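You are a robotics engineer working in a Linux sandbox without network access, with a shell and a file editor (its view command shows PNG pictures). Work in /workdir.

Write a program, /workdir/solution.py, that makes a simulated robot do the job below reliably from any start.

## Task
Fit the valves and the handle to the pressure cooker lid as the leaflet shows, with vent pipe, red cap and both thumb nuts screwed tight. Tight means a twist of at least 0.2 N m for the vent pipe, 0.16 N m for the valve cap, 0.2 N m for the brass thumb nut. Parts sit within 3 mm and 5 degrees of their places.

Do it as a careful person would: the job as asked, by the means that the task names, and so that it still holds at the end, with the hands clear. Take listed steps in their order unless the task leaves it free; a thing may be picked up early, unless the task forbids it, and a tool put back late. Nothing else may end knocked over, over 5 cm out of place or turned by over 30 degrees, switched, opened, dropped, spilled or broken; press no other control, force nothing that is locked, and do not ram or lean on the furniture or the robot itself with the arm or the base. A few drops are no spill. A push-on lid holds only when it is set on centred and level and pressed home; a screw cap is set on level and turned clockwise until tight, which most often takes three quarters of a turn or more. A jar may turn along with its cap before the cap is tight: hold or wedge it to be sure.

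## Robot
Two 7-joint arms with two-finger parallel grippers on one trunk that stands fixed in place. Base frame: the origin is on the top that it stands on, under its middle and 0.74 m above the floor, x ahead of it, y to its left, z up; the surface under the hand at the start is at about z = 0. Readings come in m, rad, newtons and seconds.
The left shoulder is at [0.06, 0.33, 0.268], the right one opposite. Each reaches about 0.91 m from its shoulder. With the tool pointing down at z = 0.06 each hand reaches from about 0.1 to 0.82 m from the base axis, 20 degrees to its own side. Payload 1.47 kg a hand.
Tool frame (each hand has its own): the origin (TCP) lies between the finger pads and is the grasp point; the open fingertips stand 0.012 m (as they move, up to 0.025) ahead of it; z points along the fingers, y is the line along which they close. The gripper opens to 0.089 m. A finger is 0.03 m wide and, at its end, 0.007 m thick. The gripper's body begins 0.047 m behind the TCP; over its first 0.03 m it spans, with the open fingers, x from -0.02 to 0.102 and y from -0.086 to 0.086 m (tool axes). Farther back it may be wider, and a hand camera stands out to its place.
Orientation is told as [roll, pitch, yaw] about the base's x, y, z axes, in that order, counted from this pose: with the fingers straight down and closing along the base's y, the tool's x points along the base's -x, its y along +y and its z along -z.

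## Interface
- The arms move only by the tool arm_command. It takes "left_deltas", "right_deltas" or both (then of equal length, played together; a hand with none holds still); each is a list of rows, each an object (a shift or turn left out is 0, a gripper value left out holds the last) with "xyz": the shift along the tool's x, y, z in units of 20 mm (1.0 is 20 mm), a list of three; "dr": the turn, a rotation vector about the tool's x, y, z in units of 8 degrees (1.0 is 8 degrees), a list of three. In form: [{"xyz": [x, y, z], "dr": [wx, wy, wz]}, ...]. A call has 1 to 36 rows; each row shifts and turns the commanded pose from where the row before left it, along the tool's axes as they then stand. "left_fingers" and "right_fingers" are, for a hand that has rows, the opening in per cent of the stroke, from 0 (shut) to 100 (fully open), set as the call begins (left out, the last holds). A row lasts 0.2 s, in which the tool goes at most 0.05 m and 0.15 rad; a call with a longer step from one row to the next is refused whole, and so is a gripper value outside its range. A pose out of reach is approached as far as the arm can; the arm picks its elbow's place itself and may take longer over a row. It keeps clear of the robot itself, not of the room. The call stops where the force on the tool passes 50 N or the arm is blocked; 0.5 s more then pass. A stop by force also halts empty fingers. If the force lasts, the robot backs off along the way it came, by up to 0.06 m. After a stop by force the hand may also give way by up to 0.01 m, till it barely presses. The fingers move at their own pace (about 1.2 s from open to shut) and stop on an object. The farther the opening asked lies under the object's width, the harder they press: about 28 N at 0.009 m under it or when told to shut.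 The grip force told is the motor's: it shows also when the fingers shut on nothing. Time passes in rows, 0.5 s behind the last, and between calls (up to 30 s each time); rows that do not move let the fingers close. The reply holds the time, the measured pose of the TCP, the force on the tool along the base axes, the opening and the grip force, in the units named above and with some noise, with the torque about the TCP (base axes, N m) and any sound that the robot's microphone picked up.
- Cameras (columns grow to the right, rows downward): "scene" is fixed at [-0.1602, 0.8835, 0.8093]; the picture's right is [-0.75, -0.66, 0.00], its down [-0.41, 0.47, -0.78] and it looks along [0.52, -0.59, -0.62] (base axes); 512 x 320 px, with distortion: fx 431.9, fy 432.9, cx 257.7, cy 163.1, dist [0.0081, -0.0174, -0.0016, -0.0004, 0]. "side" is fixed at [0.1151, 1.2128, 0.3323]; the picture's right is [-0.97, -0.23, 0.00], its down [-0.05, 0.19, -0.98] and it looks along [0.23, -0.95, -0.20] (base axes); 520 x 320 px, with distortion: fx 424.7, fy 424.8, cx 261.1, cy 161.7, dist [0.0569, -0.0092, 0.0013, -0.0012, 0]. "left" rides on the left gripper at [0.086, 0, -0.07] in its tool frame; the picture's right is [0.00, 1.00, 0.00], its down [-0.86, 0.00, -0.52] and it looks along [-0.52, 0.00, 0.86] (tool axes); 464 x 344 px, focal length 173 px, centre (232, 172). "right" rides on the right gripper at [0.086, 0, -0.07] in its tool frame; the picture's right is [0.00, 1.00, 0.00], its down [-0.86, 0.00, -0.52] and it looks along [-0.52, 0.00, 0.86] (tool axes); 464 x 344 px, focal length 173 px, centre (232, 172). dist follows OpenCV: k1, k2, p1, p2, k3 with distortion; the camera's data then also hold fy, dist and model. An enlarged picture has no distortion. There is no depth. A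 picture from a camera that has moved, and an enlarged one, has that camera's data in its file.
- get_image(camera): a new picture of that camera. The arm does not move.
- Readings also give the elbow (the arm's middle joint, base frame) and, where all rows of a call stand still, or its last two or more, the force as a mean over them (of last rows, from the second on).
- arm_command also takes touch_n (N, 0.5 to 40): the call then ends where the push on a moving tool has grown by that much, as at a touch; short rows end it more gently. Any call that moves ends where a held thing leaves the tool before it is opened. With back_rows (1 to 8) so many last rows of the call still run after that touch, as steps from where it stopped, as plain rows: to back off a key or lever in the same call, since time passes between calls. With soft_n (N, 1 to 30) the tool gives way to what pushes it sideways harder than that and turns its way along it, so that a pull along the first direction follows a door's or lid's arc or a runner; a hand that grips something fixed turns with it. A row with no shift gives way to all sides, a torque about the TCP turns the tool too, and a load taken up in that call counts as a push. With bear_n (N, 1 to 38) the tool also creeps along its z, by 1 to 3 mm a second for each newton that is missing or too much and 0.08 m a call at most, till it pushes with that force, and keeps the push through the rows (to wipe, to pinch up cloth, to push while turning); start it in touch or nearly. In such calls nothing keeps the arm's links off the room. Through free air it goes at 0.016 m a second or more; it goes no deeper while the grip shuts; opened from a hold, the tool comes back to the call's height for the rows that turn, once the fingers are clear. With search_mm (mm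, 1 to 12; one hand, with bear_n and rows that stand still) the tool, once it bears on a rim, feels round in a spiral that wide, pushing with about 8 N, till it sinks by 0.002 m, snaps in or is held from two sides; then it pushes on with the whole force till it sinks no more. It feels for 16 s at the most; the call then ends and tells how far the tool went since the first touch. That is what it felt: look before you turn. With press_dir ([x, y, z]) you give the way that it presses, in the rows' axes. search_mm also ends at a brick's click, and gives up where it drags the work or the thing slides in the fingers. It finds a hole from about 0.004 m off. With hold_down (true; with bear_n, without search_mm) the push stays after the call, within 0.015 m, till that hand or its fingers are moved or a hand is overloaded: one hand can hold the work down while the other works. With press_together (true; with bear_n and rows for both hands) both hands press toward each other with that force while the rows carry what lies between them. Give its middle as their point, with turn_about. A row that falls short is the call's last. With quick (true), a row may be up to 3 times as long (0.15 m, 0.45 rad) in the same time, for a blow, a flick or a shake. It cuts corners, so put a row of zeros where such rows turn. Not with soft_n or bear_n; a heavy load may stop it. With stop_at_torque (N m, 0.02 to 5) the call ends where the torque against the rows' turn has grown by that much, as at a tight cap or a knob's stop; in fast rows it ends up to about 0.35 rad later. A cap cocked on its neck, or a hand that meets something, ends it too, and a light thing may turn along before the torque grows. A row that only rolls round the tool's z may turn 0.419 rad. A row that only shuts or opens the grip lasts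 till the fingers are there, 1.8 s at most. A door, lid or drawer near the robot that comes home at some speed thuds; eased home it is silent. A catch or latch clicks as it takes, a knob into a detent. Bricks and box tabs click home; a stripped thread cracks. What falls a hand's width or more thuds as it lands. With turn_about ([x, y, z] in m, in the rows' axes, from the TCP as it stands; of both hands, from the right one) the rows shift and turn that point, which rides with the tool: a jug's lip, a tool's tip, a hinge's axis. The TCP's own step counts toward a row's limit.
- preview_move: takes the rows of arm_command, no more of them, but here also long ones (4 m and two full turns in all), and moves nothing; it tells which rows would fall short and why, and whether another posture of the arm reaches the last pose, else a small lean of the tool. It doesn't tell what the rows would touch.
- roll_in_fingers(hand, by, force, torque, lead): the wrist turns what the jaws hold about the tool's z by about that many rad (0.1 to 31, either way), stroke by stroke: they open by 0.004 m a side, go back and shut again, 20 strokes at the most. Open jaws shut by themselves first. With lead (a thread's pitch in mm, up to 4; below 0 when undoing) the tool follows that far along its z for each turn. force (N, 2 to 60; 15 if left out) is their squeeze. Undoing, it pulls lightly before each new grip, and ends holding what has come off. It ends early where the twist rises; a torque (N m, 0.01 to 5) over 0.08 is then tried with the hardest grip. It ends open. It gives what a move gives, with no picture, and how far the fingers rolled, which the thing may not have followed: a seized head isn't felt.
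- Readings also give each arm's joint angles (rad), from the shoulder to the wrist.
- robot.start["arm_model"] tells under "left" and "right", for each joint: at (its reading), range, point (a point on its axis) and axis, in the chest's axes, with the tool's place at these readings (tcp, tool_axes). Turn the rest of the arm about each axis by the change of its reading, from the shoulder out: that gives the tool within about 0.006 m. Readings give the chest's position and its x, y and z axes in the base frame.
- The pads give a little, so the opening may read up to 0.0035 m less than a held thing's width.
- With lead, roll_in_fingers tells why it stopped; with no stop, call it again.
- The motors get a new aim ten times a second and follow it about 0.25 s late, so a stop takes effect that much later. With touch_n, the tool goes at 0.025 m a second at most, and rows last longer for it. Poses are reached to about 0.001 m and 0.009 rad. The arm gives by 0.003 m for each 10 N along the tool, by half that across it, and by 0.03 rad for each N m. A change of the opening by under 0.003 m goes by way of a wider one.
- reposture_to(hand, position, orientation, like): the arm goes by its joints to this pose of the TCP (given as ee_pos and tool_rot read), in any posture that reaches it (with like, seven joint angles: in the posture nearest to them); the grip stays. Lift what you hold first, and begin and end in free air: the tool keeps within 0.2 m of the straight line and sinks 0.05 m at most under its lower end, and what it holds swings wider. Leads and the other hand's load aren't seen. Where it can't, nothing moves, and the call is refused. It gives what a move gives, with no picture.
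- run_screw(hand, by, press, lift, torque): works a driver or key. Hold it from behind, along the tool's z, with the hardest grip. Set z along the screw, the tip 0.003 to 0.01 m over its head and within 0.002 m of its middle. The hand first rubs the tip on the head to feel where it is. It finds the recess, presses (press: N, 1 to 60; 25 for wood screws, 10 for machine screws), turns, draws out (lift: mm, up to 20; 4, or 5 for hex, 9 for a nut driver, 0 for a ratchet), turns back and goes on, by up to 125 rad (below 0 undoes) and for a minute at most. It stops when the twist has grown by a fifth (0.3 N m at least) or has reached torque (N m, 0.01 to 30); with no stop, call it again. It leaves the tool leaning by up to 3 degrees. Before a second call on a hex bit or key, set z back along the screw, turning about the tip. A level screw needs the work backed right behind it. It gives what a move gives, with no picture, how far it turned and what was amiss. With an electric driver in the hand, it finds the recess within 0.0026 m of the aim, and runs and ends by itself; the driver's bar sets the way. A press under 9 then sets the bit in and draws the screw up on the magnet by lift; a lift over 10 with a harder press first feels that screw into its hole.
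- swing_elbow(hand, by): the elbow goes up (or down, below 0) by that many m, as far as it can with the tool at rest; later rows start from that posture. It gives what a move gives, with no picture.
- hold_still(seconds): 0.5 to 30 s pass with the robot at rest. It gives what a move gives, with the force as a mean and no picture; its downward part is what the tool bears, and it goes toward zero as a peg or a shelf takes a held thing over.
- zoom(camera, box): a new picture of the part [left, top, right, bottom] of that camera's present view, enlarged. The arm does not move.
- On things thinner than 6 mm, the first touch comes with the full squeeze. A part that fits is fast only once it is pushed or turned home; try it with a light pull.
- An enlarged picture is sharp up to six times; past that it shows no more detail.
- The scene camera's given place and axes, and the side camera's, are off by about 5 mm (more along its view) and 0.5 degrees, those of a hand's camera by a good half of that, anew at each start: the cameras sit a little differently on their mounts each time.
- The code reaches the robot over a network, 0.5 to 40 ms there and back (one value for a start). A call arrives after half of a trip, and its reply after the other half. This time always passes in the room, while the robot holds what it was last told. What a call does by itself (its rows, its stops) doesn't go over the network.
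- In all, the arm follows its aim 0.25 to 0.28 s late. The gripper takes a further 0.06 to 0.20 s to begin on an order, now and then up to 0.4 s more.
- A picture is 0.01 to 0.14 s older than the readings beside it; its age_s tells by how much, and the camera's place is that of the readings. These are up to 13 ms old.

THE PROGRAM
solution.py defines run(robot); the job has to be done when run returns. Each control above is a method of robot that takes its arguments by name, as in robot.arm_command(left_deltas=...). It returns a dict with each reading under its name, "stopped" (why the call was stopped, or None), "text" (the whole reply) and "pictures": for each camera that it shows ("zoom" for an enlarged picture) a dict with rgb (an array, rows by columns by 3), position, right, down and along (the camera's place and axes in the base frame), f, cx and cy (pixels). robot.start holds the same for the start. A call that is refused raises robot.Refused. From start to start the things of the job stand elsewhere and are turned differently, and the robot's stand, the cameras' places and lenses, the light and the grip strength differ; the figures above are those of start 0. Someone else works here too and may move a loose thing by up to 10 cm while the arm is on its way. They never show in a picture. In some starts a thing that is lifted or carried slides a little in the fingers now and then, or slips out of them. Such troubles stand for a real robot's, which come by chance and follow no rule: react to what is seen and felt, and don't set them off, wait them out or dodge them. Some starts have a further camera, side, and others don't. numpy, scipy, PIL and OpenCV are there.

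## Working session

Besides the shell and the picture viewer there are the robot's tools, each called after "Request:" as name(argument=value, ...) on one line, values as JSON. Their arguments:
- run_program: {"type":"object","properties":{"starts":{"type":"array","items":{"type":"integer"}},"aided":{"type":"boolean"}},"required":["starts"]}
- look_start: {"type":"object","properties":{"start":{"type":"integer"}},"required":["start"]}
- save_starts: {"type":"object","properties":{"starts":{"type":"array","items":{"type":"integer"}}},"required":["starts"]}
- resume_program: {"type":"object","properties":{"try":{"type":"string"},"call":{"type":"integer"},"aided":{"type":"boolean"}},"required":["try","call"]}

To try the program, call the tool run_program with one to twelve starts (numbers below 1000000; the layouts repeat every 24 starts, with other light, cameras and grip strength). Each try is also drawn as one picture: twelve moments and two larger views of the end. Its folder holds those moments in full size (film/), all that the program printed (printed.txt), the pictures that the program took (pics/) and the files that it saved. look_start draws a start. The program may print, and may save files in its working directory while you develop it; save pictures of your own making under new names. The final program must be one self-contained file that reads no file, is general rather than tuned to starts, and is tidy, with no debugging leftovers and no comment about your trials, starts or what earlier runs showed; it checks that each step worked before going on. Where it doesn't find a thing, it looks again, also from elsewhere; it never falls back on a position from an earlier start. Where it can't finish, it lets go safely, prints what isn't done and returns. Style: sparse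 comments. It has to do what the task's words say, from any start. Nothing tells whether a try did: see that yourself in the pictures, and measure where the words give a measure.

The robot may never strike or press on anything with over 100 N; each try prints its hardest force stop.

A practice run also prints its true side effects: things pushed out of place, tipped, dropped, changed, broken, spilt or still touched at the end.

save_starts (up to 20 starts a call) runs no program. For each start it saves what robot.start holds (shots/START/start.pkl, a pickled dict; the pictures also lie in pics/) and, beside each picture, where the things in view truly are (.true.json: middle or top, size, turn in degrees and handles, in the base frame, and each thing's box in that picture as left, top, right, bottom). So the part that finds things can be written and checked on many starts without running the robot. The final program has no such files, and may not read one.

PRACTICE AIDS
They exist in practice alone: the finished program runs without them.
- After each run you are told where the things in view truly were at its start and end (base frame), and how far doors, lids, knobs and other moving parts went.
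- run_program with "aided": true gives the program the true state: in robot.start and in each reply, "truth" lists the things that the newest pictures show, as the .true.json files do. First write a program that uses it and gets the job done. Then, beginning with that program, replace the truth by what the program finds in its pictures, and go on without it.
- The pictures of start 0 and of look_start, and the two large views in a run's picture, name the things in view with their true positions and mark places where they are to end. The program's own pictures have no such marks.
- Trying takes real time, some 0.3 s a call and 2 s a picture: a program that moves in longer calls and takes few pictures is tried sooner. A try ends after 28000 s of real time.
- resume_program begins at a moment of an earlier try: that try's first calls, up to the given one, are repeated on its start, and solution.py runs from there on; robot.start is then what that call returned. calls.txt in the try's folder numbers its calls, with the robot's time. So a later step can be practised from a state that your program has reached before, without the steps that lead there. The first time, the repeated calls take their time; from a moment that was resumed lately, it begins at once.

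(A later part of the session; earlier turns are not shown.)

```bash
cd /workdir; cat src/c_view.py src/d_table.py
```

```text
# ---------------------------------------------------------------- pictures

RESTING = np.array([5 * MM, 5 * MM, 0, 0, 0, 0.1])
LOOSE = np.array([5 * MM, 5 * MM, 4 * MM, 0.1, 0.1, 0.1])


class View:
    """A picture with its camera; mount is the camera's error in its own axes."""

    def __init__(self, picture, mount=Pose()):
        self.rgb = picture["rgb"]
        self.size = np.array(self.rgb.shape[1::-1])
        self.f = np.array([picture["f"], picture.get("fy", picture["f"])])
        self.centre = np.array([picture["cx"], picture["cy"]]) - 0.5
        self.dist = np.array(picture.get("dist", np.zeros(5)))
        axes = np.c_[picture["right"], picture["down"], picture["along"]]
        self.told = Pose(picture["position"], Rotation.from_matrix(axes).as_matrix())
        self.pose = self.told @ mount
        self.log = np.log(self.rgb.astype(np.float32) + 20)
        self.smooth = cv2.GaussianBlur(self.log, (0, 0), 1.0)
        self.blind = np.zeros(self.rgb.shape[:2], np.uint8)
        self.edge_maps = cache(self.edge_maps)

    def bend(self, xy):
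        r2 = np.minimum((xy ** 2).sum(-1, keepdims=True), 1)
        return 1 + r2 * (self.dist[0] + r2 * self.dist[1])

    def depth(self, P):
        return (P - self.pose.p) @ self.pose.axis

    def pixel(self, P):
        d = (P - self.pose.p) @ self.pose.R
        xy = d[..., :2] / np.maximum(d[..., 2:], 1e-6)
        return self.centre + self.f * xy * self.bend(xy)

    def on_level(self, uv, z):
        xy = (np.asarray(uv) - self.centre) / self.f
        xy = xy / self.bend(xy)
        ray = np.concatenate([xy, np.ones_like(xy[..., :1])], -1) @ self.pose.R.T
        return self.pose.p + ray * (z - self.pose.p[2]) / np.minimum(ray[..., 2:], -1e-3)

    def shows(self, uv, border=0):
        i = np.clip(uv, 0, self.size - 1).round().astype(int)
        within = ((uv >= border) & (uv <= self.size - 1 - border)).all(-1)
        return within & (self.blind[i[..., 1], i[..., 0]] == 0)

    def cover(self, balls):
        """A mask of the pixels that balls hide."""
        mask = np.zeros_like(self.blind)
        balls = balls[self.depth(balls[:, :3]) > 1.1 * balls[:, 3]]
        ray = balls[:, :3] - self.pose.p
        u = unit(np.cross(ray, self.pose.R[:, 0] + 0.01))
        v = unit(np.cross(ray, u))
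        ring = circle(1.08, 0, count=10)[0]
        rims = balls[:, None, :3] + balls[:, None, 3:] * (ring[:, :1] * u[:, None] + ring[:, 1:2] * v[:, None])
        for rim in np.clip(self.pixel(rims), -1e4, 1e4):
            cv2.fillConvexPoly(mask, rim.round().astype(np.int32), 1)
        return mask

    def silhouette(self, pieces, pose):
        mask = np.zeros_like(self.blind)
        for piece in pieces:
            points = pose(piece)
            points = points[self.depth(points) > 0.01]
            if len(points) > 2:
                hull = cv2.convexHull(np.clip(self.pixel(points), -1e4, 1e4).round().astype(np.int32))
                cv2.fillConvexPoly(mask, hull, 1)
        return mask > 0

    def sample(self, image, uv):
        uv = np.clip(uv, -1e4, 1e4).astype(np.float32)
        grid = uv if uv.ndim == 3 else uv[None]
        values = cv2.remap(image, grid[..., 0], grid[..., 1], cv2.INTER_LINEAR, borderMode=cv2.BORDER_REPLICATE)
        return values if uv.ndim == 3 else values[0]

    def outline(self, shape, pose):
        """A shape's edges in the world and in the picture, with their normals there."""
        P, T = shape.contour(pose.inverse()(self.pose.p))
        P = pose(P)
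        uv = self.pixel(P)
        t = unit(self.pixel(P + 1e-4 * T @ pose.R.T) - uv)
        return P, uv, np.c_[-t[:, 1], t[:, 0]]

    def nearest_edges(self, uv, normal, reach):
        offsets = np.arange(-reach - 1, reach + 1.1, 0.5)
        values = self.sample(self.smooth, uv[:, None] + offsets[:, None] * normal[:, None])
        slope = np.linalg.norm(values[:, 2:] - values[:, :-2], axis=2)
        before, here, after = slope[:, :-2], slope[:, 1:-1], slope[:, 2:]
        offsets = offsets[2:-2]
        merit = np.sqrt(here) * ((here >= before) & (here >= after)) * np.exp(-0.5 * (offsets / reach) ** 2)
        pick = np.arange(len(uv)), merit.argmax(1)
        bow = np.minimum(before[pick] - 2 * here[pick] + after[pick], -1e-6)
        found = merit[pick] > 0
        shift = offsets[pick[1]] + found * 0.25 * (before[pick] - after[pick]) / bow
        return shift, found * np.clip((here[pick] - 0.015) / 0.06, 0, 1)

    def edge_terms(self, shape, pose, reach):
        """For each edge point: where it is, its error in pixels, the error's gradient and a weight."""
        P, uv, normal = self.outline(shape, pose)
        shown = self.shows(uv, 2)
        if shown.sum() < 8:
            return np.zeros((0, 3)), np.zeros(0), np.zeros((0, 3)), np.zeros(0)
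        P, uv, normal = P[shown], uv[shown], normal[shown]
        shift, strength = self.nearest_edges(uv, normal, reach)
        gradient = np.stack([((self.pixel(P + d) - uv) * normal).sum(1) for d in np.eye(3) * 1e-5], 1) / 1e-5
        return P, shift, gradient, strength

    def support(self, shape, pose):
        """The share of a shape's edges that the picture bears out, and their length in the picture."""
        P, shift, _, strength = self.edge_terms(shape, pose, 2)
        if len(P) < 0.5 * len(self.outline(shape, pose)[0]) or not len(P):
            return 0.0
        return float((strength * np.exp(-0.5 * (shift / 1.6) ** 2)).mean())

    def edge_maps(self, step):
        """Edge strength in eight directions, at one pixel in step."""
        small = cv2.resize(cv2.GaussianBlur(self.log, (0, 0), 0.5 * step), None, fx=1 / step, fy=1 / step,
                           interpolation=cv2.INTER_AREA)
        gx, gy = cv2.Sobel(small, -1, 1, 0) / 8, cv2.Sobel(small, -1, 0, 1) / 8
        along = [np.linalg.norm(gx * np.cos(a) + gy * np.sin(a), axis=2) for a in np.arange(8) * np.pi / 8]
        maps = [np.tanh(np.maximum(along[k] - along[k - 4], 0) / 0.07) for k in range(8)]
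        return np.array([m - 0.6 * cv2.blur(m, (9, 9)) for m in maps], np.float32)


def solve_weighted(J, error, weight, prior, x, reach):
    """A robust least-squares step from x, drawn toward zero by prior."""
    step = np.zeros(len(x))
    for _ in range(4):
        w = weight / (1 + ((error - J @ step) / max(0.7, reach / 3)) ** 2)
        step = np.linalg.solve(J.T @ (w[:, None] * J) + np.diag(prior), J.T @ (w * error) - prior * x)
    return step


def refine(views, shape, pose, slack, axes=np.eye(3), reaches=(8, 5, 3, 2, 2)):
    """Fits a pose to the edges. slack: how far it may shift along and turn about axes."""
    x, start, pivot = np.zeros(6), pose, pose(shape.middle)
    prior = 1 / np.maximum(slack, 1e-5) ** 2
    for reach in reaches:
        P, shift, gradient, strength = (np.concatenate(a) for a in
                                        zip(*[v.edge_terms(shape, pose, reach) for v in views]))
        if len(P) < 8:
            break
        J = np.c_[gradient @ axes, np.cross(P - pose(shape.middle), gradient) @ axes]
        x += solve_weighted(J, shift, strength * 40 / len(P), prior, x, reach)
        R = turn(axes @ x[3:]) @ start.R
        pose = Pose(pivot + axes @ x[:3] - R @ shape.middle, R)
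    return pose


def locate(view, shape, pose, within):
    """Looks for a shape near a pose, resting in the same way; also tells how well it fits."""
    pose = refine([view], shape, slide(view, shape, [pose], within, 1)[0], RESTING)
    return pose, view.support(shape, pose)


def triangulate(views, shape, pose, within):
    """The pose near a given one, at any height and tilt, that fits several views."""
    middle = pose(shape.middle)
    rays = [unit(slide(view, shape, [pose], within, 1)[0](shape.middle) - view.pose.p) for view in views]
    across = [np.eye(3) - np.outer(ray, ray) for ray in rays]
    shift = np.linalg.solve(sum(across) + 0.002 * np.eye(3), sum(a @ (v.pose.p - middle) for a, v in zip(across, views)))
    return refine(views, shape, pose.shifted(shift), LOOSE)


def slide(view, shape, guesses, within, keep=3):
    """Slides each guessed pose over the picture, by up to within (m); the best few, at their own heights."""
    scale = view.f[0] / view.depth(guesses[0](shape.middle))
    step = int(np.clip(round(scale * min(shape.reach, 0.02) / 25), 1, 3))
    span = int(np.clip(within * scale / step, 2, view.size[0] / step))
    maps = np.pad(view.edge_maps(step), ((0, 0), (2 * span, 2 * span), (2 * span, 2 * span)))
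    rated = []
    for guess in guesses:
        _, uv, normal = view.outline(shape, guess)
        cells = ((uv + 0.5) / step - 0.5).round().astype(int) + span
        bins = (np.arctan2(normal[:, 1], normal[:, 0]) * 8 / np.pi).round().astype(int) % 8
        total = np.zeros((2 * span + 1, 2 * span + 1), np.float32)
        for (u, v), k in zip(cells, bins):
            if 0 <= u < maps.shape[2] - 2 * span and 0 <= v < maps.shape[1] - 2 * span:
                total += maps[k, v:v + 2 * span + 1, u:u + 2 * span + 1]
        _, best, _, at = cv2.minMaxLoc(total)
        middle = guess(shape.middle)
        moved = view.on_level(view.pixel(middle) + (np.array(at) - span) * step, middle[2])
        rated.append((best / (len(uv) + 20), guess.shifted(moved - middle)))
    return [pose for _, pose in sorted(rated, key=lambda r: -r[0])[:keep]]


# ---------------------------------------------------------------- the table from above

def chroma(rgb, blur=0.7):
    """Log ratios red/green and green/blue."""
    log = np.log(cv2.GaussianBlur(rgb.astype(np.float32), (0, 0), blur) + 4)
    return log[..., :2] - log[..., 1:]


def wood_and_grey(view):
    """The chroma of the table and of colourless things in a wide picture."""
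    c = chroma(view.rgb).reshape(-1, 2)
    level = np.percentile(c[:, 0], 95) - 0.12
    for _ in range(5):
        wood, grey = np.median(c[c[:, 0] > level], axis=0), np.median(c[c[:, 0] <= level], axis=0)
        level = 0.55 * wood[0] + 0.45 * grey[0]
    return wood, grey


class TableMap:
    """Where pictures have shown bare wood."""
    CELL = 0.005
    LOW = np.array([-0.8, -1.3])
    COUNT = (420, 520)

    def __init__(self):
        cells = np.stack(np.meshgrid(*map(np.arange, self.COUNT), indexing="ij"), -1)
        self.points = np.dstack([self.LOW + cells * self.CELL, np.zeros(self.COUNT)])
        self.wood = np.zeros(self.COUNT, bool)
        self.other = np.zeros(self.COUNT, bool)
        self.sure = np.zeros(self.COUNT, bool)

    def add(self, view):
        wood, grey = wood_and_grey(view)
        if wood[0] - grey[0] < 0.15:
            return
        uv = view.pixel(self.points)
        ray = unit(self.points - view.pose.p)
        shown = view.shows(uv, 1) & (ray[..., 2] < -0.3) & (ray @ view.pose.axis > 0.4)
        woody = view.sample(chroma(view.rgb)[..., 0], uv) > 0.55 * wood[0] + 0.45 * grey[0]
        self.other |= shown & ~woody
        found = cv2.morphologyEx((shown & woody).astype(np.uint8), cv2.MORPH_OPEN, np.ones((5, 5)))
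        _, labels, stats, _ = cv2.connectedComponentsWithStats(found)
        found = (found > 0) & (stats[labels, cv2.CC_STAT_AREA] * self.CELL ** 2 > 0.02)
        self.wood |= found
        doubt = 0.007 * view.pose.p[2] / np.maximum(ray[..., 2] ** 2, 0.09)
        self.sure |= cv2.distanceTransform(found.astype(np.uint8), cv2.DIST_L2, 3) * self.CELL > doubt

    def outline(self):
        """The middle, axes and half sides of the rectangle round the wood."""
        middle, sides, angle = cv2.minAreaRect(self.points[self.sure][:, :2].astype(np.float32))
        return Pose([*middle, 0], about_z(np.radians(angle))), np.array(sides) / 2

    def match(self, covered, bare, inset):
        """The place, at least inset within the table, that best suits a pattern of covered and bare cells."""
        frame, half = self.outline()
        box = tuple(slice(i.min(), i.max() + 1) for i in np.nonzero(self.wood))
        wood, points = self.wood[box].astype(np.float32), self.points[box]
        hidden = (self.other & ~self.wood)[box].astype(np.float32)
        covered, bare = covered / covered.sum(), bare / bare.sum()
        rating = (cv2.filter2D(wood, -1, bare - 2 * covered, borderType=cv2.BORDER_CONSTANT)
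                  + cv2.filter2D(hidden, -1, covered, borderType=cv2.BORDER_CONSTANT))
        rating[(np.abs(frame.inverse()(points)[..., :2]) > half - inset).any(-1)] = -1
        best = np.unravel_index(rating.argmax(), rating.shape)
        return rating[best], points[best].copy()

    def offsets(self, half):
        steps = np.arange(-half, half + 1) * self.CELL
        return np.stack(np.meshgrid(steps, steps, indexing="ij"), -1)

    def lid(self):
        r = np.linalg.norm(self.offsets(40), axis=2)
        return self.match(r < LID.radius, (r > LID.radius + 0.008) & (r < LID.radius + 0.04), 0.14)

    def leaflet(self, lid):
        """The leaflet's stand, which faces the lid; y points to its back."""
        rated = [(-1, Pose())]
        square = heading(self.outline()[0].R[:, 0]) + np.arange(4)[:, None] * np.pi / 2
        for yaw in (square + np.radians(np.arange(-15, 16, 3))).ravel():
            R = about_z(yaw)
            x, y = np.moveaxis(self.offsets(54) @ R[:2, :2], -1, 0)
            stand = (np.abs(x) < 0.21) & (np.abs(y) < 0.096)
            beside = (np.abs(x) < 0.24) & (y > -0.126) & (y < -0.06) & ~stand
            rating, place = self.match(stand & (y < 0), beside, 0.05)
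            if (place - lid) @ R[:, 1] > 0.2:
                rated.append((rating, Pose(place, R)))
        return max(rated, key=lambda r: r[0])
```

```bash
cd /workdir; cat src/e_body.py src/f_room.py
```

```text
# ---------------------------------------------------------------- the robot's body

HAND_CAMERA = Pose([0.086, 0, -0.07], about_y(np.radians(-31.1)) @ about_z(np.pi / 2))
STROKE = 0.089


def fingertip(width):
    """How far the fingertips stand ahead of the TCP."""
    return np.interp(width, [0, 0.013, 0.022, 0.031, 0.045, 0.062, 0.089],
                     [0.0243, 0.0254, 0.0254, 0.0248, 0.0235, 0.0206, 0.0124])


def beads(a, b, radius, count):
    a, b = np.array([*a, radius]), np.array([*b, radius])
    return a + np.arange(count)[:, None] / (count - 1) * (b - a)


@cache
def finger_balls(width):
    """Balls (x, y, z, r) in the tool frame that fill the fingers."""
    tip, half, out = fingertip(width), width / 2, []
    for side in -1, 1:
        for back, r in (0.0035, 0.0035), (0.010, 0.0038), (0.018, 0.0045), (0.027, 0.006), (0.037, 0.007):
            y = side * (half + r)
            out.append(beads([r - 0.015, y, tip - back], [0.015 - r, y, tip - back], r, 5 if r < 0.005 else 3))
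        for y in side * (half + 0.001), side * (half + 0.006):
            out.append(beads([-0.014, y, tip - 0.001], [0.014, y, tip - 0.001], 0.001, 7))
    return np.vstack(out)


@cache
def hand_balls(width):
    """The same for knuckles, body, camera and wrist."""
    tip, half = fingertip(width), width / 2
    out = [beads([0.086, 0, -0.072], [0.04, 0, -0.12], 0.022, 4), beads([0, 0, -0.13], [0, 0, -0.26], 0.047, 4),
           beads([-0.05, 0, -0.09], [-0.05, 0, -0.12], 0.027, 2)]
    for side in -1, 1:
        out += [beads([0, side * (half + 0.016), tip - 0.055], [0, side * (half + 0.026), tip - 0.075], 0.018, 3),
                beads([0, side * (half + 0.026), tip - 0.075], [0, side * 0.035, -0.085], 0.018, 3),
                [[0, side * 0.016, -0.087, 0.038]]]
    return np.vstack(out)


MAST = np.vstack([beads([0, 0, 0.02], [0, 0, 0.07], 0.05, 3), beads([0.03, 0, 0.1], [-0.09, 0, 0.1], 0.04, 5),
                  beads([0, 0, 0.11], [-0.17, 0, 0.75], 0.028, 18), beads([-0.17, 0, 0.8], [-0.05, 0, 0.95], 0.1, 3)])


def placed(pose, balls):
    return np.c_[pose(balls[:, :3]), balls[:, 3]]


def ball_gap(a, b):
    return (cdist(a[:, :3], b[:, :3]) - a[:, 3:] - b[:, 3]).min()


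class Chain:
    """The kinematics of an arm."""

    def __init__(self, model, chest):
        self.at, self.range = np.array(model["at"]), np.array(model["range"])
        self.points, self.axes = chest(model["point"]), unit(np.array(model["axis"]) @ chest.R.T)
        self.tool = chest @ Pose(model["tcp"], Rotation.from_matrix(np.array(model["tool_axes"]).T).as_matrix())
        self.cross = np.array([np.cross(np.eye(3), a) for a in self.axes])
        self.shoulder = self.points[0]
        foot = self.shoulder * [1, 1, 0]
        self.column = np.vstack([beads(foot + 0.02 * UP, foot + 0.28 * UP, 0.05, 11),
                                 [[*(foot - 0.03 * UP), 0.072], [*(foot + [-0.075, 0, 0.03]), 0.035]]])
        self.turret = np.array([[*(self.shoulder + 0.05 * UP), 0.14]])

    def forward(self, q):
        """The tool's pose, and a point on each joint's axis and its direction."""
        a = (np.asarray(q) - self.at)[:, None, None]
        turns = np.eye(3) + np.sin(a) * self.cross + (1 - np.cos(a)) * self.cross @ self.cross
        R, t, points, axes = np.eye(3), np.zeros(3), [], []
        for point, axis, step in zip(self.points, self.axes, turns):
            points.append(R @ point + t)
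            axes.append(R @ axis)
            R = R @ step
            t = points[-1] - R @ point
        return Pose(t, R) @ self.tool, np.array(points), np.array(axes)

    def inverse(self, goal, q=None, swivel=0.0):
        """Joints for a tool pose, near q or else with the elbow up; None if there are none."""
        away = goal.p - 0.247 * goal.axis - self.shoulder
        if np.linalg.norm(away) > 0.725:
            return None
        if q is None:
            far = np.linalg.norm(away[:2])
            q = [np.sign(self.axes[0, 2]) * heading(away), 3 * far - 1.3, swivel, 3.6 - 3.3 * far, 0, 0.9, 0]
            q[6] = self.spin_for(q, goal)
        q, free = np.array(q, float), [0, 1, 3, 4, 5, 6]
        for _ in range(30):
            pose, points, axes = self.forward(q)
            error = np.r_[goal.p - pose.p, 0.3 * cv2.Rodrigues(goal.R @ pose.R.T)[0].ravel()]
            if np.linalg.norm(error) < 3e-4:
                q = wrap(q)
                return q if ((q > self.range[:, 0] + 0.05) & (q < self.range[:, 1] - 0.05)).all() else None
            J = np.vstack([np.cross(axes, pose.p - points).T, 0.3 * axes.T])[:, free]
            step = J.T @ np.linalg.solve(J @ J.T + 1e-4 * np.eye(6), error)
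            q[free] += step * min(1, 0.5 / np.abs(step).max())
        return None

    def spin_for(self, q, goal):
        pose, _, axes = self.forward(q)
        return np.sign(axes[6] @ pose.axis) * heading(pose.R.T @ goal.R[:, 0])

    def links(self, q):
        """The tool's pose and balls for the upper arm and for the forearm."""
        pose, (shoulder, _, upper, elbow, wrist, _, flange), axes = self.forward(q)
        up, out = unit(upper - shoulder), axes[4] * np.sign(axes[4] @ (wrist - elbow))
        axes = axes * np.sign(axes[0, 2])
        bend, root = shoulder + 0.07 * axes[1], wrist - 0.24 * out
        upper_arm = [beads(bend, bend + 0.1 * up, 0.052, 3), beads(shoulder + 0.16 * up, elbow, 0.052, 4)]
        forearm = [beads(elbow - 0.065 * axes[3], root - 0.04 * axes[3], 0.05, 3),
                   beads(root, wrist - 0.12 * out, 0.046, 3),
                   beads(wrist - 0.09 * out - 0.04 * axes[5], wrist - 0.06 * axes[5], 0.042, 3),
                   beads(wrist, flange - 0.097 * pose.axis, 0.044, 3)]
        return pose, np.vstack(upper_arm), np.vstack(forearm)


# ---------------------------------------------------------------- what stands where

class Thing:
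    def __init__(self, kind, pose):
        self.kind, self.pose = kind, pose
        self.shape = BOARD if kind == "board" else SHAPES[kind]

    @property
    def middle(self):
        return self.pose(self.shape.middle)


class Room:
    def __init__(self):
        self.map, self.views = TableMap(), []
        self.table, self.half, self.walls = Pose(), np.ones(2), []
        self.lid = self.leaflet = None
        self.loose, self.last_seen = [], {}
        self.on_lid = dict(ON_LID)

    def read_map(self):
        """Takes lid and leaflet from the map; tells whether they were plain to see."""
        if self.map.sure.sum() * self.map.CELL ** 2 < 0.1:
            return False
        lid_rating, lid = self.map.lid()
        leaflet_rating, self.leaflet = self.map.leaflet(lid)
        self.lid = Pose(lid)
        self.add_view()
        return min(lid_rating, leaflet_rating) > 1.5

    def add_view(self, view=None):
        """Brings leaflet and walls up to date; only the side that the leaflet faces is taken to be open."""
        if view:
            self.map.add(view)
            self.views.append(view)
        fit = refine(self.views[-8:], LEAFLET, self.leaflet, np.array([0.02, 0.02, 0, 0, 0, 0.08]),
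                     reaches=(12, 8, 5, 3, 2))
        if np.linalg.norm(fit.p - self.leaflet.p) < 0.04:
            self.leaflet = fit
        self.table, self.half = self.map.outline()
        self.walls = []
        for k, side in (0, -1), (0, 1), (1, -1), (1, 1):
            normal = side * self.table.R[:, k]
            behind = normal @ self.leaflet.R[:, 1]
            edge = max(normal @ self.table.p + self.half[k], 0.06 * normal[0] + 0.33 * abs(normal[1]) + 0.07)
            if behind > -0.7:
                self.walls.append((normal, edge + (-0.005 if behind > 0.7 else 0.08)))

    def on_table(self, P, inset=0.0):
        return (np.abs(self.table.inverse()(P)[..., :2]) < self.half - inset).all(-1)

    def solids(self, skip=()):
        out = [(t.shape, t.pose) for t in self.loose if t not in skip]
        if self.lid:
            out += [(LID, self.lid)] + [(s, self.lid @ p) for name, (s, p) in self.on_lid.items() if name not in skip]
        return out

    def gap_to_things(self, balls, skip=()):
        """The gap from balls to the table and all on it but the leaflet."""
        gap = (balls[:, 2] - balls[:, 3]).min()
        if gap < 0.16:
            for shape, pose in self.solids(skip):
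                near = np.linalg.norm(balls[:, :3] - pose(shape.middle), axis=1) - balls[:, 3] < shape.reach + gap
                if near.any():
                    gap = min(gap, (shape.distance((balls[near, :3] - pose.p) @ pose.R) - balls[near, 3]).min())
        return gap

    def gap_to_leaflet(self, balls):
        if self.leaflet is None:
            return (balls[:, 2] - balls[:, 3]).min() - 0.19
        return (LEAFLET.distance(self.leaflet.inverse()(balls[:, :3])) - balls[:, 3]).min()

    def gap_to_walls(self, balls):
        return min([(offset - balls[:, :3] @ normal - balls[:, 3]).min() for normal, offset in self.walls] + [1.0])

    def level(self, spot):
        """The height of what a part would rest on there."""
        if np.linalg.norm((spot - self.lid.p)[:2]) < LID.radius:
            return LID.height
        for board in (t for t in self.loose if t.kind == "board"):
            local = board.pose.inverse()(spot)[:2]
            under = ((local > BOARD.low[:, :2]) & (local < BOARD.high[:, :2])).all(1)
            if under.any():
                return BOARD.high[under, 2].max()
        return 0.0


    def levels(self, spot, kind):
        level = self.level(spot)
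        return sorted({level, WASHER_ON_BOARD[2]}) if kind == "washer" and level < LID.height else [level]

    def forget(self, thing):
        self.loose = [other for other in self.loose if other is not thing]
        self.last_seen[thing.kind] = thing.middle

    def free_spots(self, near, reach, shoulders, skip=()):
        """Places on the table with room round them; first those near a point and handy for one of the shoulders."""
        x, y = np.meshgrid(np.arange(0.1, 0.8, 0.02), np.arange(-0.8, 0.8, 0.02))
        spots = np.c_[x.ravel(), y.ravel(), np.zeros(x.size)]
        gap = np.min([shape.distance(pose.inverse()(spots + 0.004 * UP)) for shape, pose in self.solids(skip)], axis=0)
        free = (self.on_table(spots, reach + 0.07) & (gap > reach + 0.03) & (np.hypot(x, y).ravel() > reach + 0.15)
                & (LEAFLET.distance(self.leaflet.inverse()(spots)) > reach + 0.06))
        away = cdist(spots[:, :2], np.array(shoulders)[:, :2])
        cost = (np.linalg.norm((spots - near)[:, :2], axis=1) + 3 * np.maximum(0, reach + 0.07 - gap)
                + 5 * np.maximum(0, np.abs(away - 0.43) - 0.13).min(1))
        picked = []
        for spot in spots[free][np.argsort(cost[free])]:
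            if all(np.linalg.norm(spot - other) > 0.07 for other in picked):
                picked.append(spot)
        return picked
```

```bash
cd /workdir; cat src/g_arm.py src/h_grasp.py
```

```text
# ---------------------------------------------------------------- an arm

Course = namedtuple("Course", "cost arm poses postures width")


class Arm:
    def __init__(self, robot, side, room, readings):
        self.robot, self.side, self.room, self.readings = robot, side, room, readings
        chest = Pose(readings["chest position"], np.array(readings["chest axes"]).T)
        self.chain = Chain(readings["arm_model"][side], chest)
        self.other = None
        self.mount, self.calibrated = Pose(), False
        self.wood, self.grey = wood_and_grey(View(readings["pictures"][side]))
        self.load = None  # a Thing whose pose is in the tool frame
        self.bias = np.zeros(3)  # the camera's place tells the tool's a little better than its own reading
        self.moving = False
        self.setbacks, self.random = 0, np.random.default_rng(len(side))

    def whim(self):
        """Chance in a choice, so that what has just failed is tried in another way."""
        return min(1, self.setbacks / 3) * self.random.random()

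    def call(self, control, **arguments):
        try:
            reply = getattr(self.robot, control)(**arguments)
        except self.robot.Refused as refusal:
            trace("", x=refused(self, control, arguments, refusal) or "")
            raise Failed(f"refused: {refusal}")
        self.readings.update(reply)
        self.moving = control not in ("hold_still", "zoom", "get_image")
        note(self, control, arguments, reply)
        for arm in self, self.other:
            if arm.load and arm.width < span(arm.load) - 0.005:
                lost, arm.load = arm.load, None
                self.room.last_seen[lost.kind] = arm.pose(lost.middle)
                raise Failed(f"the {lost.kind} is no longer in the fingers")
        return reply

    @property
    def pose(self):
        R = Rotation.from_euler("xyz", self.readings[self.side + "_tool_rot"]).as_matrix()
        return Pose(self.readings[self.side + "_ee_pos"] + self.bias, R @ TOOL_DOWN)

    @property
    def yaw(self):
        return yaw_of(self.pose)

    @property
    def q(self):
        return np.array(self.readings[self.side + "_joint angles"])

    @property
    def width(self):
        return self.readings[self.side + "_gripper_width"]

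    def command(self, rows, **options):
        return self.call("arm_command", **{self.side + "_deltas": rows}, **options)

    def move(self, goal, step=0.02, **options):
        """Goes in a straight line; tells why it stopped short, if it did."""
        start = self.pose
        shift, spin = goal.p - start.p, turn_of(start.R.T @ goal.R)
        count = int(np.clip(np.ceil(max(np.linalg.norm(shift) / step, np.linalg.norm(spin) / 0.1)), 1, 36))
        rows = [{"xyz": ((start.R @ turn(spin * k / count)).T @ shift / count / 0.02).tolist(),
                 "dr": (spin / count / np.radians(8)).tolist()} for k in range(count)]
        return self.command(rows, **options)["stopped"]

    def settle(self, goal, point=(0, 0, 0), within=0.5 * MM, tries=4):
        """Corrects until a point of the tool, seen from above, is where goal has it."""
        points = np.atleast_2d(point)
        for attempt in range(tries):
            error = self.pose(points) - goal(points)
            if np.linalg.norm(error[:, :2], axis=1).max() < within and np.abs(error[:, 2]).max() < 1.2 * MM:
                return
            gain = 1 if attempt == 0 else 0.7
            now = self.pose
            self.move(Pose(now.p + gain * (goal.p - now.p), turn(gain * turn_of(goal.R @ now.R.T)) @ now.R))

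    def fingers(self, width):
        if abs(width - self.width) > 0.003:
            self.command([{}], **{self.side + "_fingers": float(np.clip(100 * width / STROKE, 0, 100))})

    def lift(self, by=0.07):
        self.move(self.pose.shifted(UP * by))

    def rest(self):
        if self.moving:
            self.call("hold_still", seconds=0.5)

    def look(self, at=None, radius=0.0):
        """A picture from the hand, enlarged round a point if one is given."""
        self.rest()
        if at is None:
            return self.view_of(self.call("get_image", camera=self.side)["pictures"][self.side])
        x, y, z = (self.pose @ HAND_CAMERA @ self.mount).inverse()(at)
        z = max(z, 0.02)
        half = np.array([1.35, 1]) * np.clip(173 * radius * np.linalg.norm([x, y, z]) / z ** 2, 29, 171)
        middle = np.clip([232 + 173 * x / z, 172 + 173 * y / z], half, [464, 344] - half)
        box = np.r_[middle - half, middle + half].round().astype(int).tolist()
        return self.view_of(self.call("zoom", camera=self.side, box=box)["pictures"]["zoom"])

    def view_of(self, picture):
        view, width = View(picture, self.mount), round(self.width, 3)
        view.tool, view.wood, view.grey = view.told @ HAND_CAMERA.inverse(), self.wood, self.grey
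        self.bias = self.bias + view.tool.p - self.pose.p
        hand = np.vstack([finger_balls(width), hand_balls(width)[10:]])
        hand[:, 3] += 1.5 * MM if self.calibrated else 5 * MM
        rest = np.vstack([*self.chain.links(self.q)[1:], self.other.balls(), MAST, self.chain.column,
                          self.other.chain.column])
        view.blind = view.cover(np.vstack([placed(self.pose, hand), rest]))
        return view

    def balls(self, q=None, width=None):
        pose, upper, fore = self.chain.links(self.q if q is None else q)
        width = round(self.width if width is None else width, 3)
        return np.vstack([upper, fore, placed(pose, hand_balls(width)), placed(pose, finger_balls(width)[::4])])

    def room_for_hand(self, pose, width, skip=()):
        """Spare clearance of the hand alone at a pose."""
        hand, fingers = (placed(pose, f(round(width, 3))) for f in (hand_balls, finger_balls))
        both = np.vstack([hand, fingers])
        fixed = np.vstack([MAST, self.chain.column, self.other.chain.column])
        return min(self.room.gap_to_things(fingers, skip), self.room.gap_to_things(hand, skip) - 0.004,
                   self.room.gap_to_leaflet(both) - 0.012, self.room.gap_to_walls(both), ball_gap(both, fixed) - 0.003)

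    def room_for_links(self, q):
        """Spare clearance of the links from all but the other arm's moving links."""
        pose, upper, fore = self.chain.links(q)
        links = np.vstack([upper[3:], fore])
        hand = placed(pose, hand_balls(0.05))
        return min(self.room.gap_to_walls(links), self.room.gap_to_leaflet(links) - 0.02,
                   (links[:, 2] - links[:, 3]).min() - 0.1,
                   ball_gap(links, np.vstack([MAST, self.other.chain.column])) - 0.005,
                   ball_gap(fore[6:], self.chain.column), ball_gap(hand, np.vstack([upper, fore[:6]])))

    def room_in_transit(self, q, others):
        pose = self.chain.forward(q)[0]
        tips = placed(pose, finger_balls(round(self.width, 3))[::4])
        if self.load:
            tips = np.vstack([tips, np.c_[(pose @ self.load.pose)(self.load.shape.corners),
                                          np.zeros(len(self.load.shape.corners))]])
        gap = min(self.room_for_links(q), self.room_for_hand(pose, self.width), self.room.gap_to_things(tips) - 0.02,
                  self.room.gap_to_leaflet(tips) - 0.03,
                  ball_gap(tips, np.vstack([MAST, self.chain.column, self.other.chain.column])) - 0.005)
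        return gap if others is None else min(gap, ball_gap(self.balls(q), others) - 0.02)

    def postures(self, poses):
        """Joints for poses that follow each other in short straight moves, and what they cost; or None."""
        for swivel in 0, 0.5, -0.5:
            q, found, gap = None, [], 1.0
            for pose in poses:
                q = self.chain.inverse(pose, q, swivel)
                if q is None or abs(q[6]) > 2.65 or (found and np.abs(q - found[-1]).max() > 1.8):
                    return None
                found.append(q)
                gap = min(gap, self.room_for_links(q))
                if gap < 0:
                    break
            else:
                q = np.array(found)
                cost = (0.08 * (q[:, 6] ** 2).max() + 3 * max(0, q[:, 3].max() - 2.6) + 2 * max(0, 0.7 - q[:, 3].min())
                        + 10 * max(0, 0.05 - gap) + abs(swivel))
                return found, cost
        return None

    def best(self, options, width=STROKE, skip=(), shut=None):
        """The cheapest course among options of (cost, poses), or None."""
        best = None
        for cost, poses in sorted(((cost + self.whim(), poses) for cost, poses in options), key=lambda o: o[0]):
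            if best and cost >= best.cost:
                break
            if any(self.room_for_hand(pose, width, skip) < 0 for pose in poses[::-1]):
                continue
            if shut and self.room_for_hand(poses[-1], shut, skip) < 0:
                continue
            found = self.postures(poses)
            if found:
                cramped = sum(self.room_for_hand(poses[-1], width + more, skip) < 0 for more in (0.008, 0.02))
                crowding = 0.02 - ball_gap(self.balls(found[0][-1]), self.other.chain.turret)
                cost += found[1] + 0.25 * cramped + 30 * max(0, crowding)
                if best is None or cost < best.cost:
                    best = Course(cost, self, poses, found[0], width)
        return best

    @staticmethod
    def between(a, b):
        return np.linspace(a, b, 2 + int(np.abs((b - a) * [1, 1, 1, 1, 0.6, 0.6, 0.3]).max() / 0.04))

    def posture_at(self, azimuth, radius, height):
        spot = self.chain.shoulder * [1, 1, 0] + about_z(azimuth) @ [radius, 0, height]
        return self.chain.inverse(tool_pose(spot, azimuth + np.pi))

    def route(self, goal, others=None):
        """Postures that lead to goal in clear joint moves."""
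        start = self.q
        floor = min(0, self.room_in_transit(start, others), self.room_in_transit(goal, others)) - 0.002

        def clear(*path):
            steps = np.vstack([self.between(a, b) for a, b in zip(path, path[1:])])
            return all(self.room_in_transit(q, others) >= floor for q in np.vstack([steps[3::7], steps]))

        def raised(q, height):
            pose = self.chain.forward(q)[0]
            inward = unit((self.chain.shoulder - pose.p) * [1, 1, 0])
            for pull in 0, 0.05, 0.1:
                higher = self.chain.inverse(pose.shifted(UP * max(0, height - pose.p[2]) + pull * inward), q)
                if higher is not None:
                    return higher
            return q

        if clear(start, goal):
            return [goal]
        trees = [[start]], [[goal]]
        for height in 0.17, 0.25, 0.34, 0.42:
            a, b = raised(start, height), raised(goal, height)
            for path in [a, goal], [b, goal], [a, b, goal]:
                if clear(start, *path):
                    return path
            for tree, q in zip(trees, (a, b)):
                tree += [tree[0] + [q]] * clear(tree[0][0], q)
        random = self.random
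        for _ in range(400):
            via = self.posture_at(0, random.uniform(0.2, 0.55), random.uniform(0.12, 0.45))
            if via is None:
                continue
            via[[0, 2, 6]] = (start + random.random(7) * (goal - start) + random.normal(0, 0.5, 7))[[0, 2, 6]]
            if np.abs(via).max() > 2.9 or self.room_in_transit(via, others) < 0:
                continue
            links = []
            for tree in trees:
                nearest = sorted(tree, key=lambda path: np.abs(path[-1] - via)[:6].sum() + 0.5 * len(path))[:3]
                links.append(next((path for path in nearest if clear(path[-1], via)), None))
                if links[-1]:
                    tree.append(links[-1] + [via])
            if all(links):
                return links[0][1:] + [via] + links[1][::-1]
        raise Failed(f"no clear way for the {self.side} arm")

    def follow(self, path, last=None):
        for goal in path:
            start = self.q
            if np.abs(goal - start).max() < 0.004:
                continue
            trace = np.array([self.chain.forward(q)[0].p for q in np.linspace(start, goal, 9)])
            legs = int(np.ceil(np.linalg.norm(np.diff(trace, axis=0), axis=1).sum() / 0.35 + 1e-6))
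            for k, q in enumerate(np.linspace(start, goal, legs + 1)[1:], 1):
                pose = last if last and goal is path[-1] and k == legs else self.chain.forward(q)[0]
                turns = Rotation.from_matrix(pose.R @ TOOL_DOWN).as_euler("xyz")
                reply = self.call("reposture_to", hand=self.side, position=pose.p.tolist(),
                                  orientation=turns.tolist(), like=q.tolist())
                if reply["stopped"]:
                    raise Failed(reply["stopped"])

    def travel(self, course):
        """Goes to the beginning of a course through free air, with the other arm out of the way of it all."""
        path = self.route(course.postures[0])
        swept = [q for a, b in zip([self.q] + path, path) for q in self.between(a, b)[::2]]
        try:
            self.other.make_way(np.vstack([self.balls(q) for q in swept + course.postures]))
        except Failed:
            self.other.make_way(np.vstack([self.balls(q) for q in course.postures]))
            path = self.route(course.postures[0], self.other.balls())
        self.follow(path, course.poses[0])

    def make_way(self, balls):
        if ball_gap(self.balls(), balls) > 0.045:
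            return
        rated = []
        for azimuth in np.sign(self.chain.shoulder[1]) * np.radians(np.arange(-60, 151, 15)):
            for radius, height in (0.3, 0.36), (0.42, 0.36), (0.3, 0.2), (0.42, 0.2), (0.2, 0.25), (0.22, 0.42):
                q = self.posture_at(azimuth, radius, height)
                if q is not None:
                    q[6] = np.clip(self.q[6], -1.6, 1.6)
                    gap = ball_gap(self.balls(q), balls)
                    if gap > 0.01 and self.room_in_transit(q, None) > 0.005:
                        rated.append((min(gap, 0.15) - 0.02 * np.abs(q - self.q).max(), q))
        for _, q in sorted(rated, key=lambda r: -r[0])[:5]:
            try:
                return self.follow(self.route(q, self.other.balls()))
            except Failed:
                continue
        if ball_gap(self.balls(), balls) < 0.005:
            raise Failed(f"the {self.side} arm can't make way")



# ---------------------------------------------------------------- ways to hold and to put down

Grip = namedtuple("Grip", "span foot top tips")  # width and heights of the band for the pads; heights for the fingertips
GRIPS = {kind: Grip(span * MM, foot * MM, top * MM, np.array(tips) * MM) for kind, (span, foot, top, tips) in {
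    "washer": (25.3, 0, 4, [-1.5, 0.8]),
    "vent pipe": (26.6, 0, 14, [4, 8]),
    "plunger": (12.8, 11.5, 21, [13]),
    "cap": (27.6, 0, 26, [8, 14]),
    "handle": (26, 39, 49, [32]),
    "handle leg": (9, 12, 32, []),
    "nut": (25.3, 0, 15, [5, 9]),
    "weight": (31.8, 0, 19, [5, 11])}.items()}
LEGS = [Pose([x * MM, 0, 0], about_z(np.pi / 2)) for x in (-45.5, 45.5)]
HOVER = 0.07
STEEPEST = np.radians(53)
YAWS = np.radians(np.arange(0, 360, 15))


def stance(pose):
    """0 for a part that stands, 1 for one that lies and 2 for one that is upside down."""
    return round(angle_between(pose.axis, UP) / (np.pi / 2))


def held(thing, tool):
    return Thing(thing.kind, tool.inverse() @ thing.pose)


def span(load):
    """How wide a held part is between the pads."""
    x, _, z = np.abs(load.pose.R[1]) > 0.7
    return load.shape.height if z else GRIPS["handle leg" if x and load.kind == "handle" else load.kind].span


def resting(load):
    """How what is held can be put down: standing, unless the tool would lean too far for that."""
    axis, lean = TOOL_DOWN @ load.pose.axis, 0
    if abs(axis[1]) < 0.7:
        tilt = np.arctan2(axis[0], axis[2])
        lean = next(a for a in np.copysign([0, np.pi / 2, np.pi], tilt) - tilt if abs(a) <= STEEPEST)
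    R = about_y(lean) @ TOOL_DOWN @ load.pose.R
    return Pose(-R @ load.shape.middle * [1, 1, 0] - UP * load.shape.lowest(R), R)


def grip_frames(thing):
    """The band for the pads, and its frames: z along it, y the line along which the pads close."""
    pose = thing.pose
    if thing.kind == "handle":
        grip, frames = ("handle leg", [pose @ leg for leg in LEGS]) if stance(pose) else ("handle", [pose])
        return GRIPS[grip], [frame @ Pose(R=about_z(spin)) for frame in frames for spin in (0, np.pi)]
    y = unit(np.cross(UP, pose.axis) + [0, 1e-9, 0])
    frame = Pose(pose.p, np.c_[np.cross(y, pose.axis), y, pose.axis])
    return GRIPS[thing.kind], [frame @ Pose(R=about_z(spin)) for spin in YAWS]


def approach(cost, pose):
    return cost + 2 * angle_between(pose.axis, -UP), [pose.shifted(UP * HOVER), pose]


def axial_holds(thing):
    """Options of (cost, [pose above, pose round the part]) for holding a standing part along its axis."""
    grip, frames = grip_frames(thing)
    return [approach(0.6 * rank, frame @ Pose(UP * (height + fingertip(grip.span)), TOOL_DOWN))
            for frame in frames if abs(frame.R[2, 1]) < 0.4 for rank, height in enumerate(grip.tips)]


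def slanted_holds(thing, level, slant):
    """The same at an angle to its axis. The pads get as much to hold as they can while their corners clear the
    table, both as the part rests now and as it will be put down."""
    grip, frames = grip_frames(thing)
    R = about_y(slant) @ TOOL_DOWN
    out, height = np.meshgrid(np.arange(-20, 20, 0.5) * MM, np.arange(grip.foot - 0.02, grip.top + 0.02, 0.5 * MM))
    edge = np.c_[out.ravel(), np.zeros(out.size), height.ravel()]
    corners = edge[:, None] + np.outer([-0.015, 0.015], R[:, 0])
    x, _, z = np.moveaxis((np.linspace(grip.foot, grip.top, 20)[:, None] * UP - edge[:, None]) @ R, -1, 0)
    depth = np.clip(np.min([0.015 - np.abs(x), -z, 0.028 + z], axis=0), 0, 8 * MM)
    merit = np.sqrt(depth).mean(1) * ((depth > 0).mean(1) * (grip.top - grip.foot) > 2.2 * MM)
    options = []
    for frame in frames:
        _, sideways, forward = (frame.R @ R)[2]
        if forward < -np.cos(STEEPEST) and abs(sideways) < 0.1:
            then = resting(held(thing, frame @ Pose(R=R))) @ thing.pose.inverse() @ frame
            drop = 8 * MM * (stance(then) == 1)
            clear = np.minimum(frame(corners)[..., 2] - level, then(corners)[..., 2] + drop).min(1) > 1.2 * MM
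            for cost, wanted in (0, True), (1, x.mean(1) > 0.01), (1, x.mean(1) < -0.01):
                rated = merit * clear * wanted
                if rated.any():
                    tcp = edge[rated.argmax()] - fingertip(grip.span) * R[:, 2]
                    options.append(approach(cost, frame @ Pose(tcp, R)))
    return options


def end_holds(thing, level):
    """The same with the pads on the two ends of a lying part, for when something stands close beside it."""
    tcp = np.array([*thing.middle[:2], level + 1.5 * MM + fingertip(thing.shape.height)])
    tools = [tool_pose(tcp, heading(thing.pose.axis) + quarter) for quarter in (-np.pi / 2, np.pi / 2)]
    return [approach(2 + 100 * abs(aside), tool.shifted(aside * tool.R[:, 0]))
            for tool in tools for aside in np.array([0, 6, -6, 11, -11]) * MM]


def other_holds(thing, level, righting):
    """Groups of holds that let a part be turned up by a quarter, or else be moved as it rests."""
    angles = 90 * stance(thing.pose) - np.array([50, 40] if righting else [0, 12, -12, 24, -24, 36, -36])
    groups = [slanted_holds(thing, level, slant) for slant in np.radians(sorted({*angles, *-angles} - {-180}))]
    if not righting and stance(thing.pose) == 1 and thing.kind != "handle":
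        groups.append(end_holds(thing, level))
    return [group for group in groups if group]


def placings(load, rest, yaws=YAWS, above=HOVER):
    """Options for bringing what is held to the pose rest, turned about the upright by any of yaws."""
    poses = [Pose(rest.p, about_z(yaw) @ rest.R) @ load.pose.inverse() for yaw in yaws]
    lift = max(0, 1.2 * MM - poses[0](np.array([[x, 0, 0.0255] for x in (-0.015, 0.015)]))[:, 2].min())
    return [(0, [pose.shifted(UP * above), pose.shifted(UP * lift)]) for pose in poses]
```

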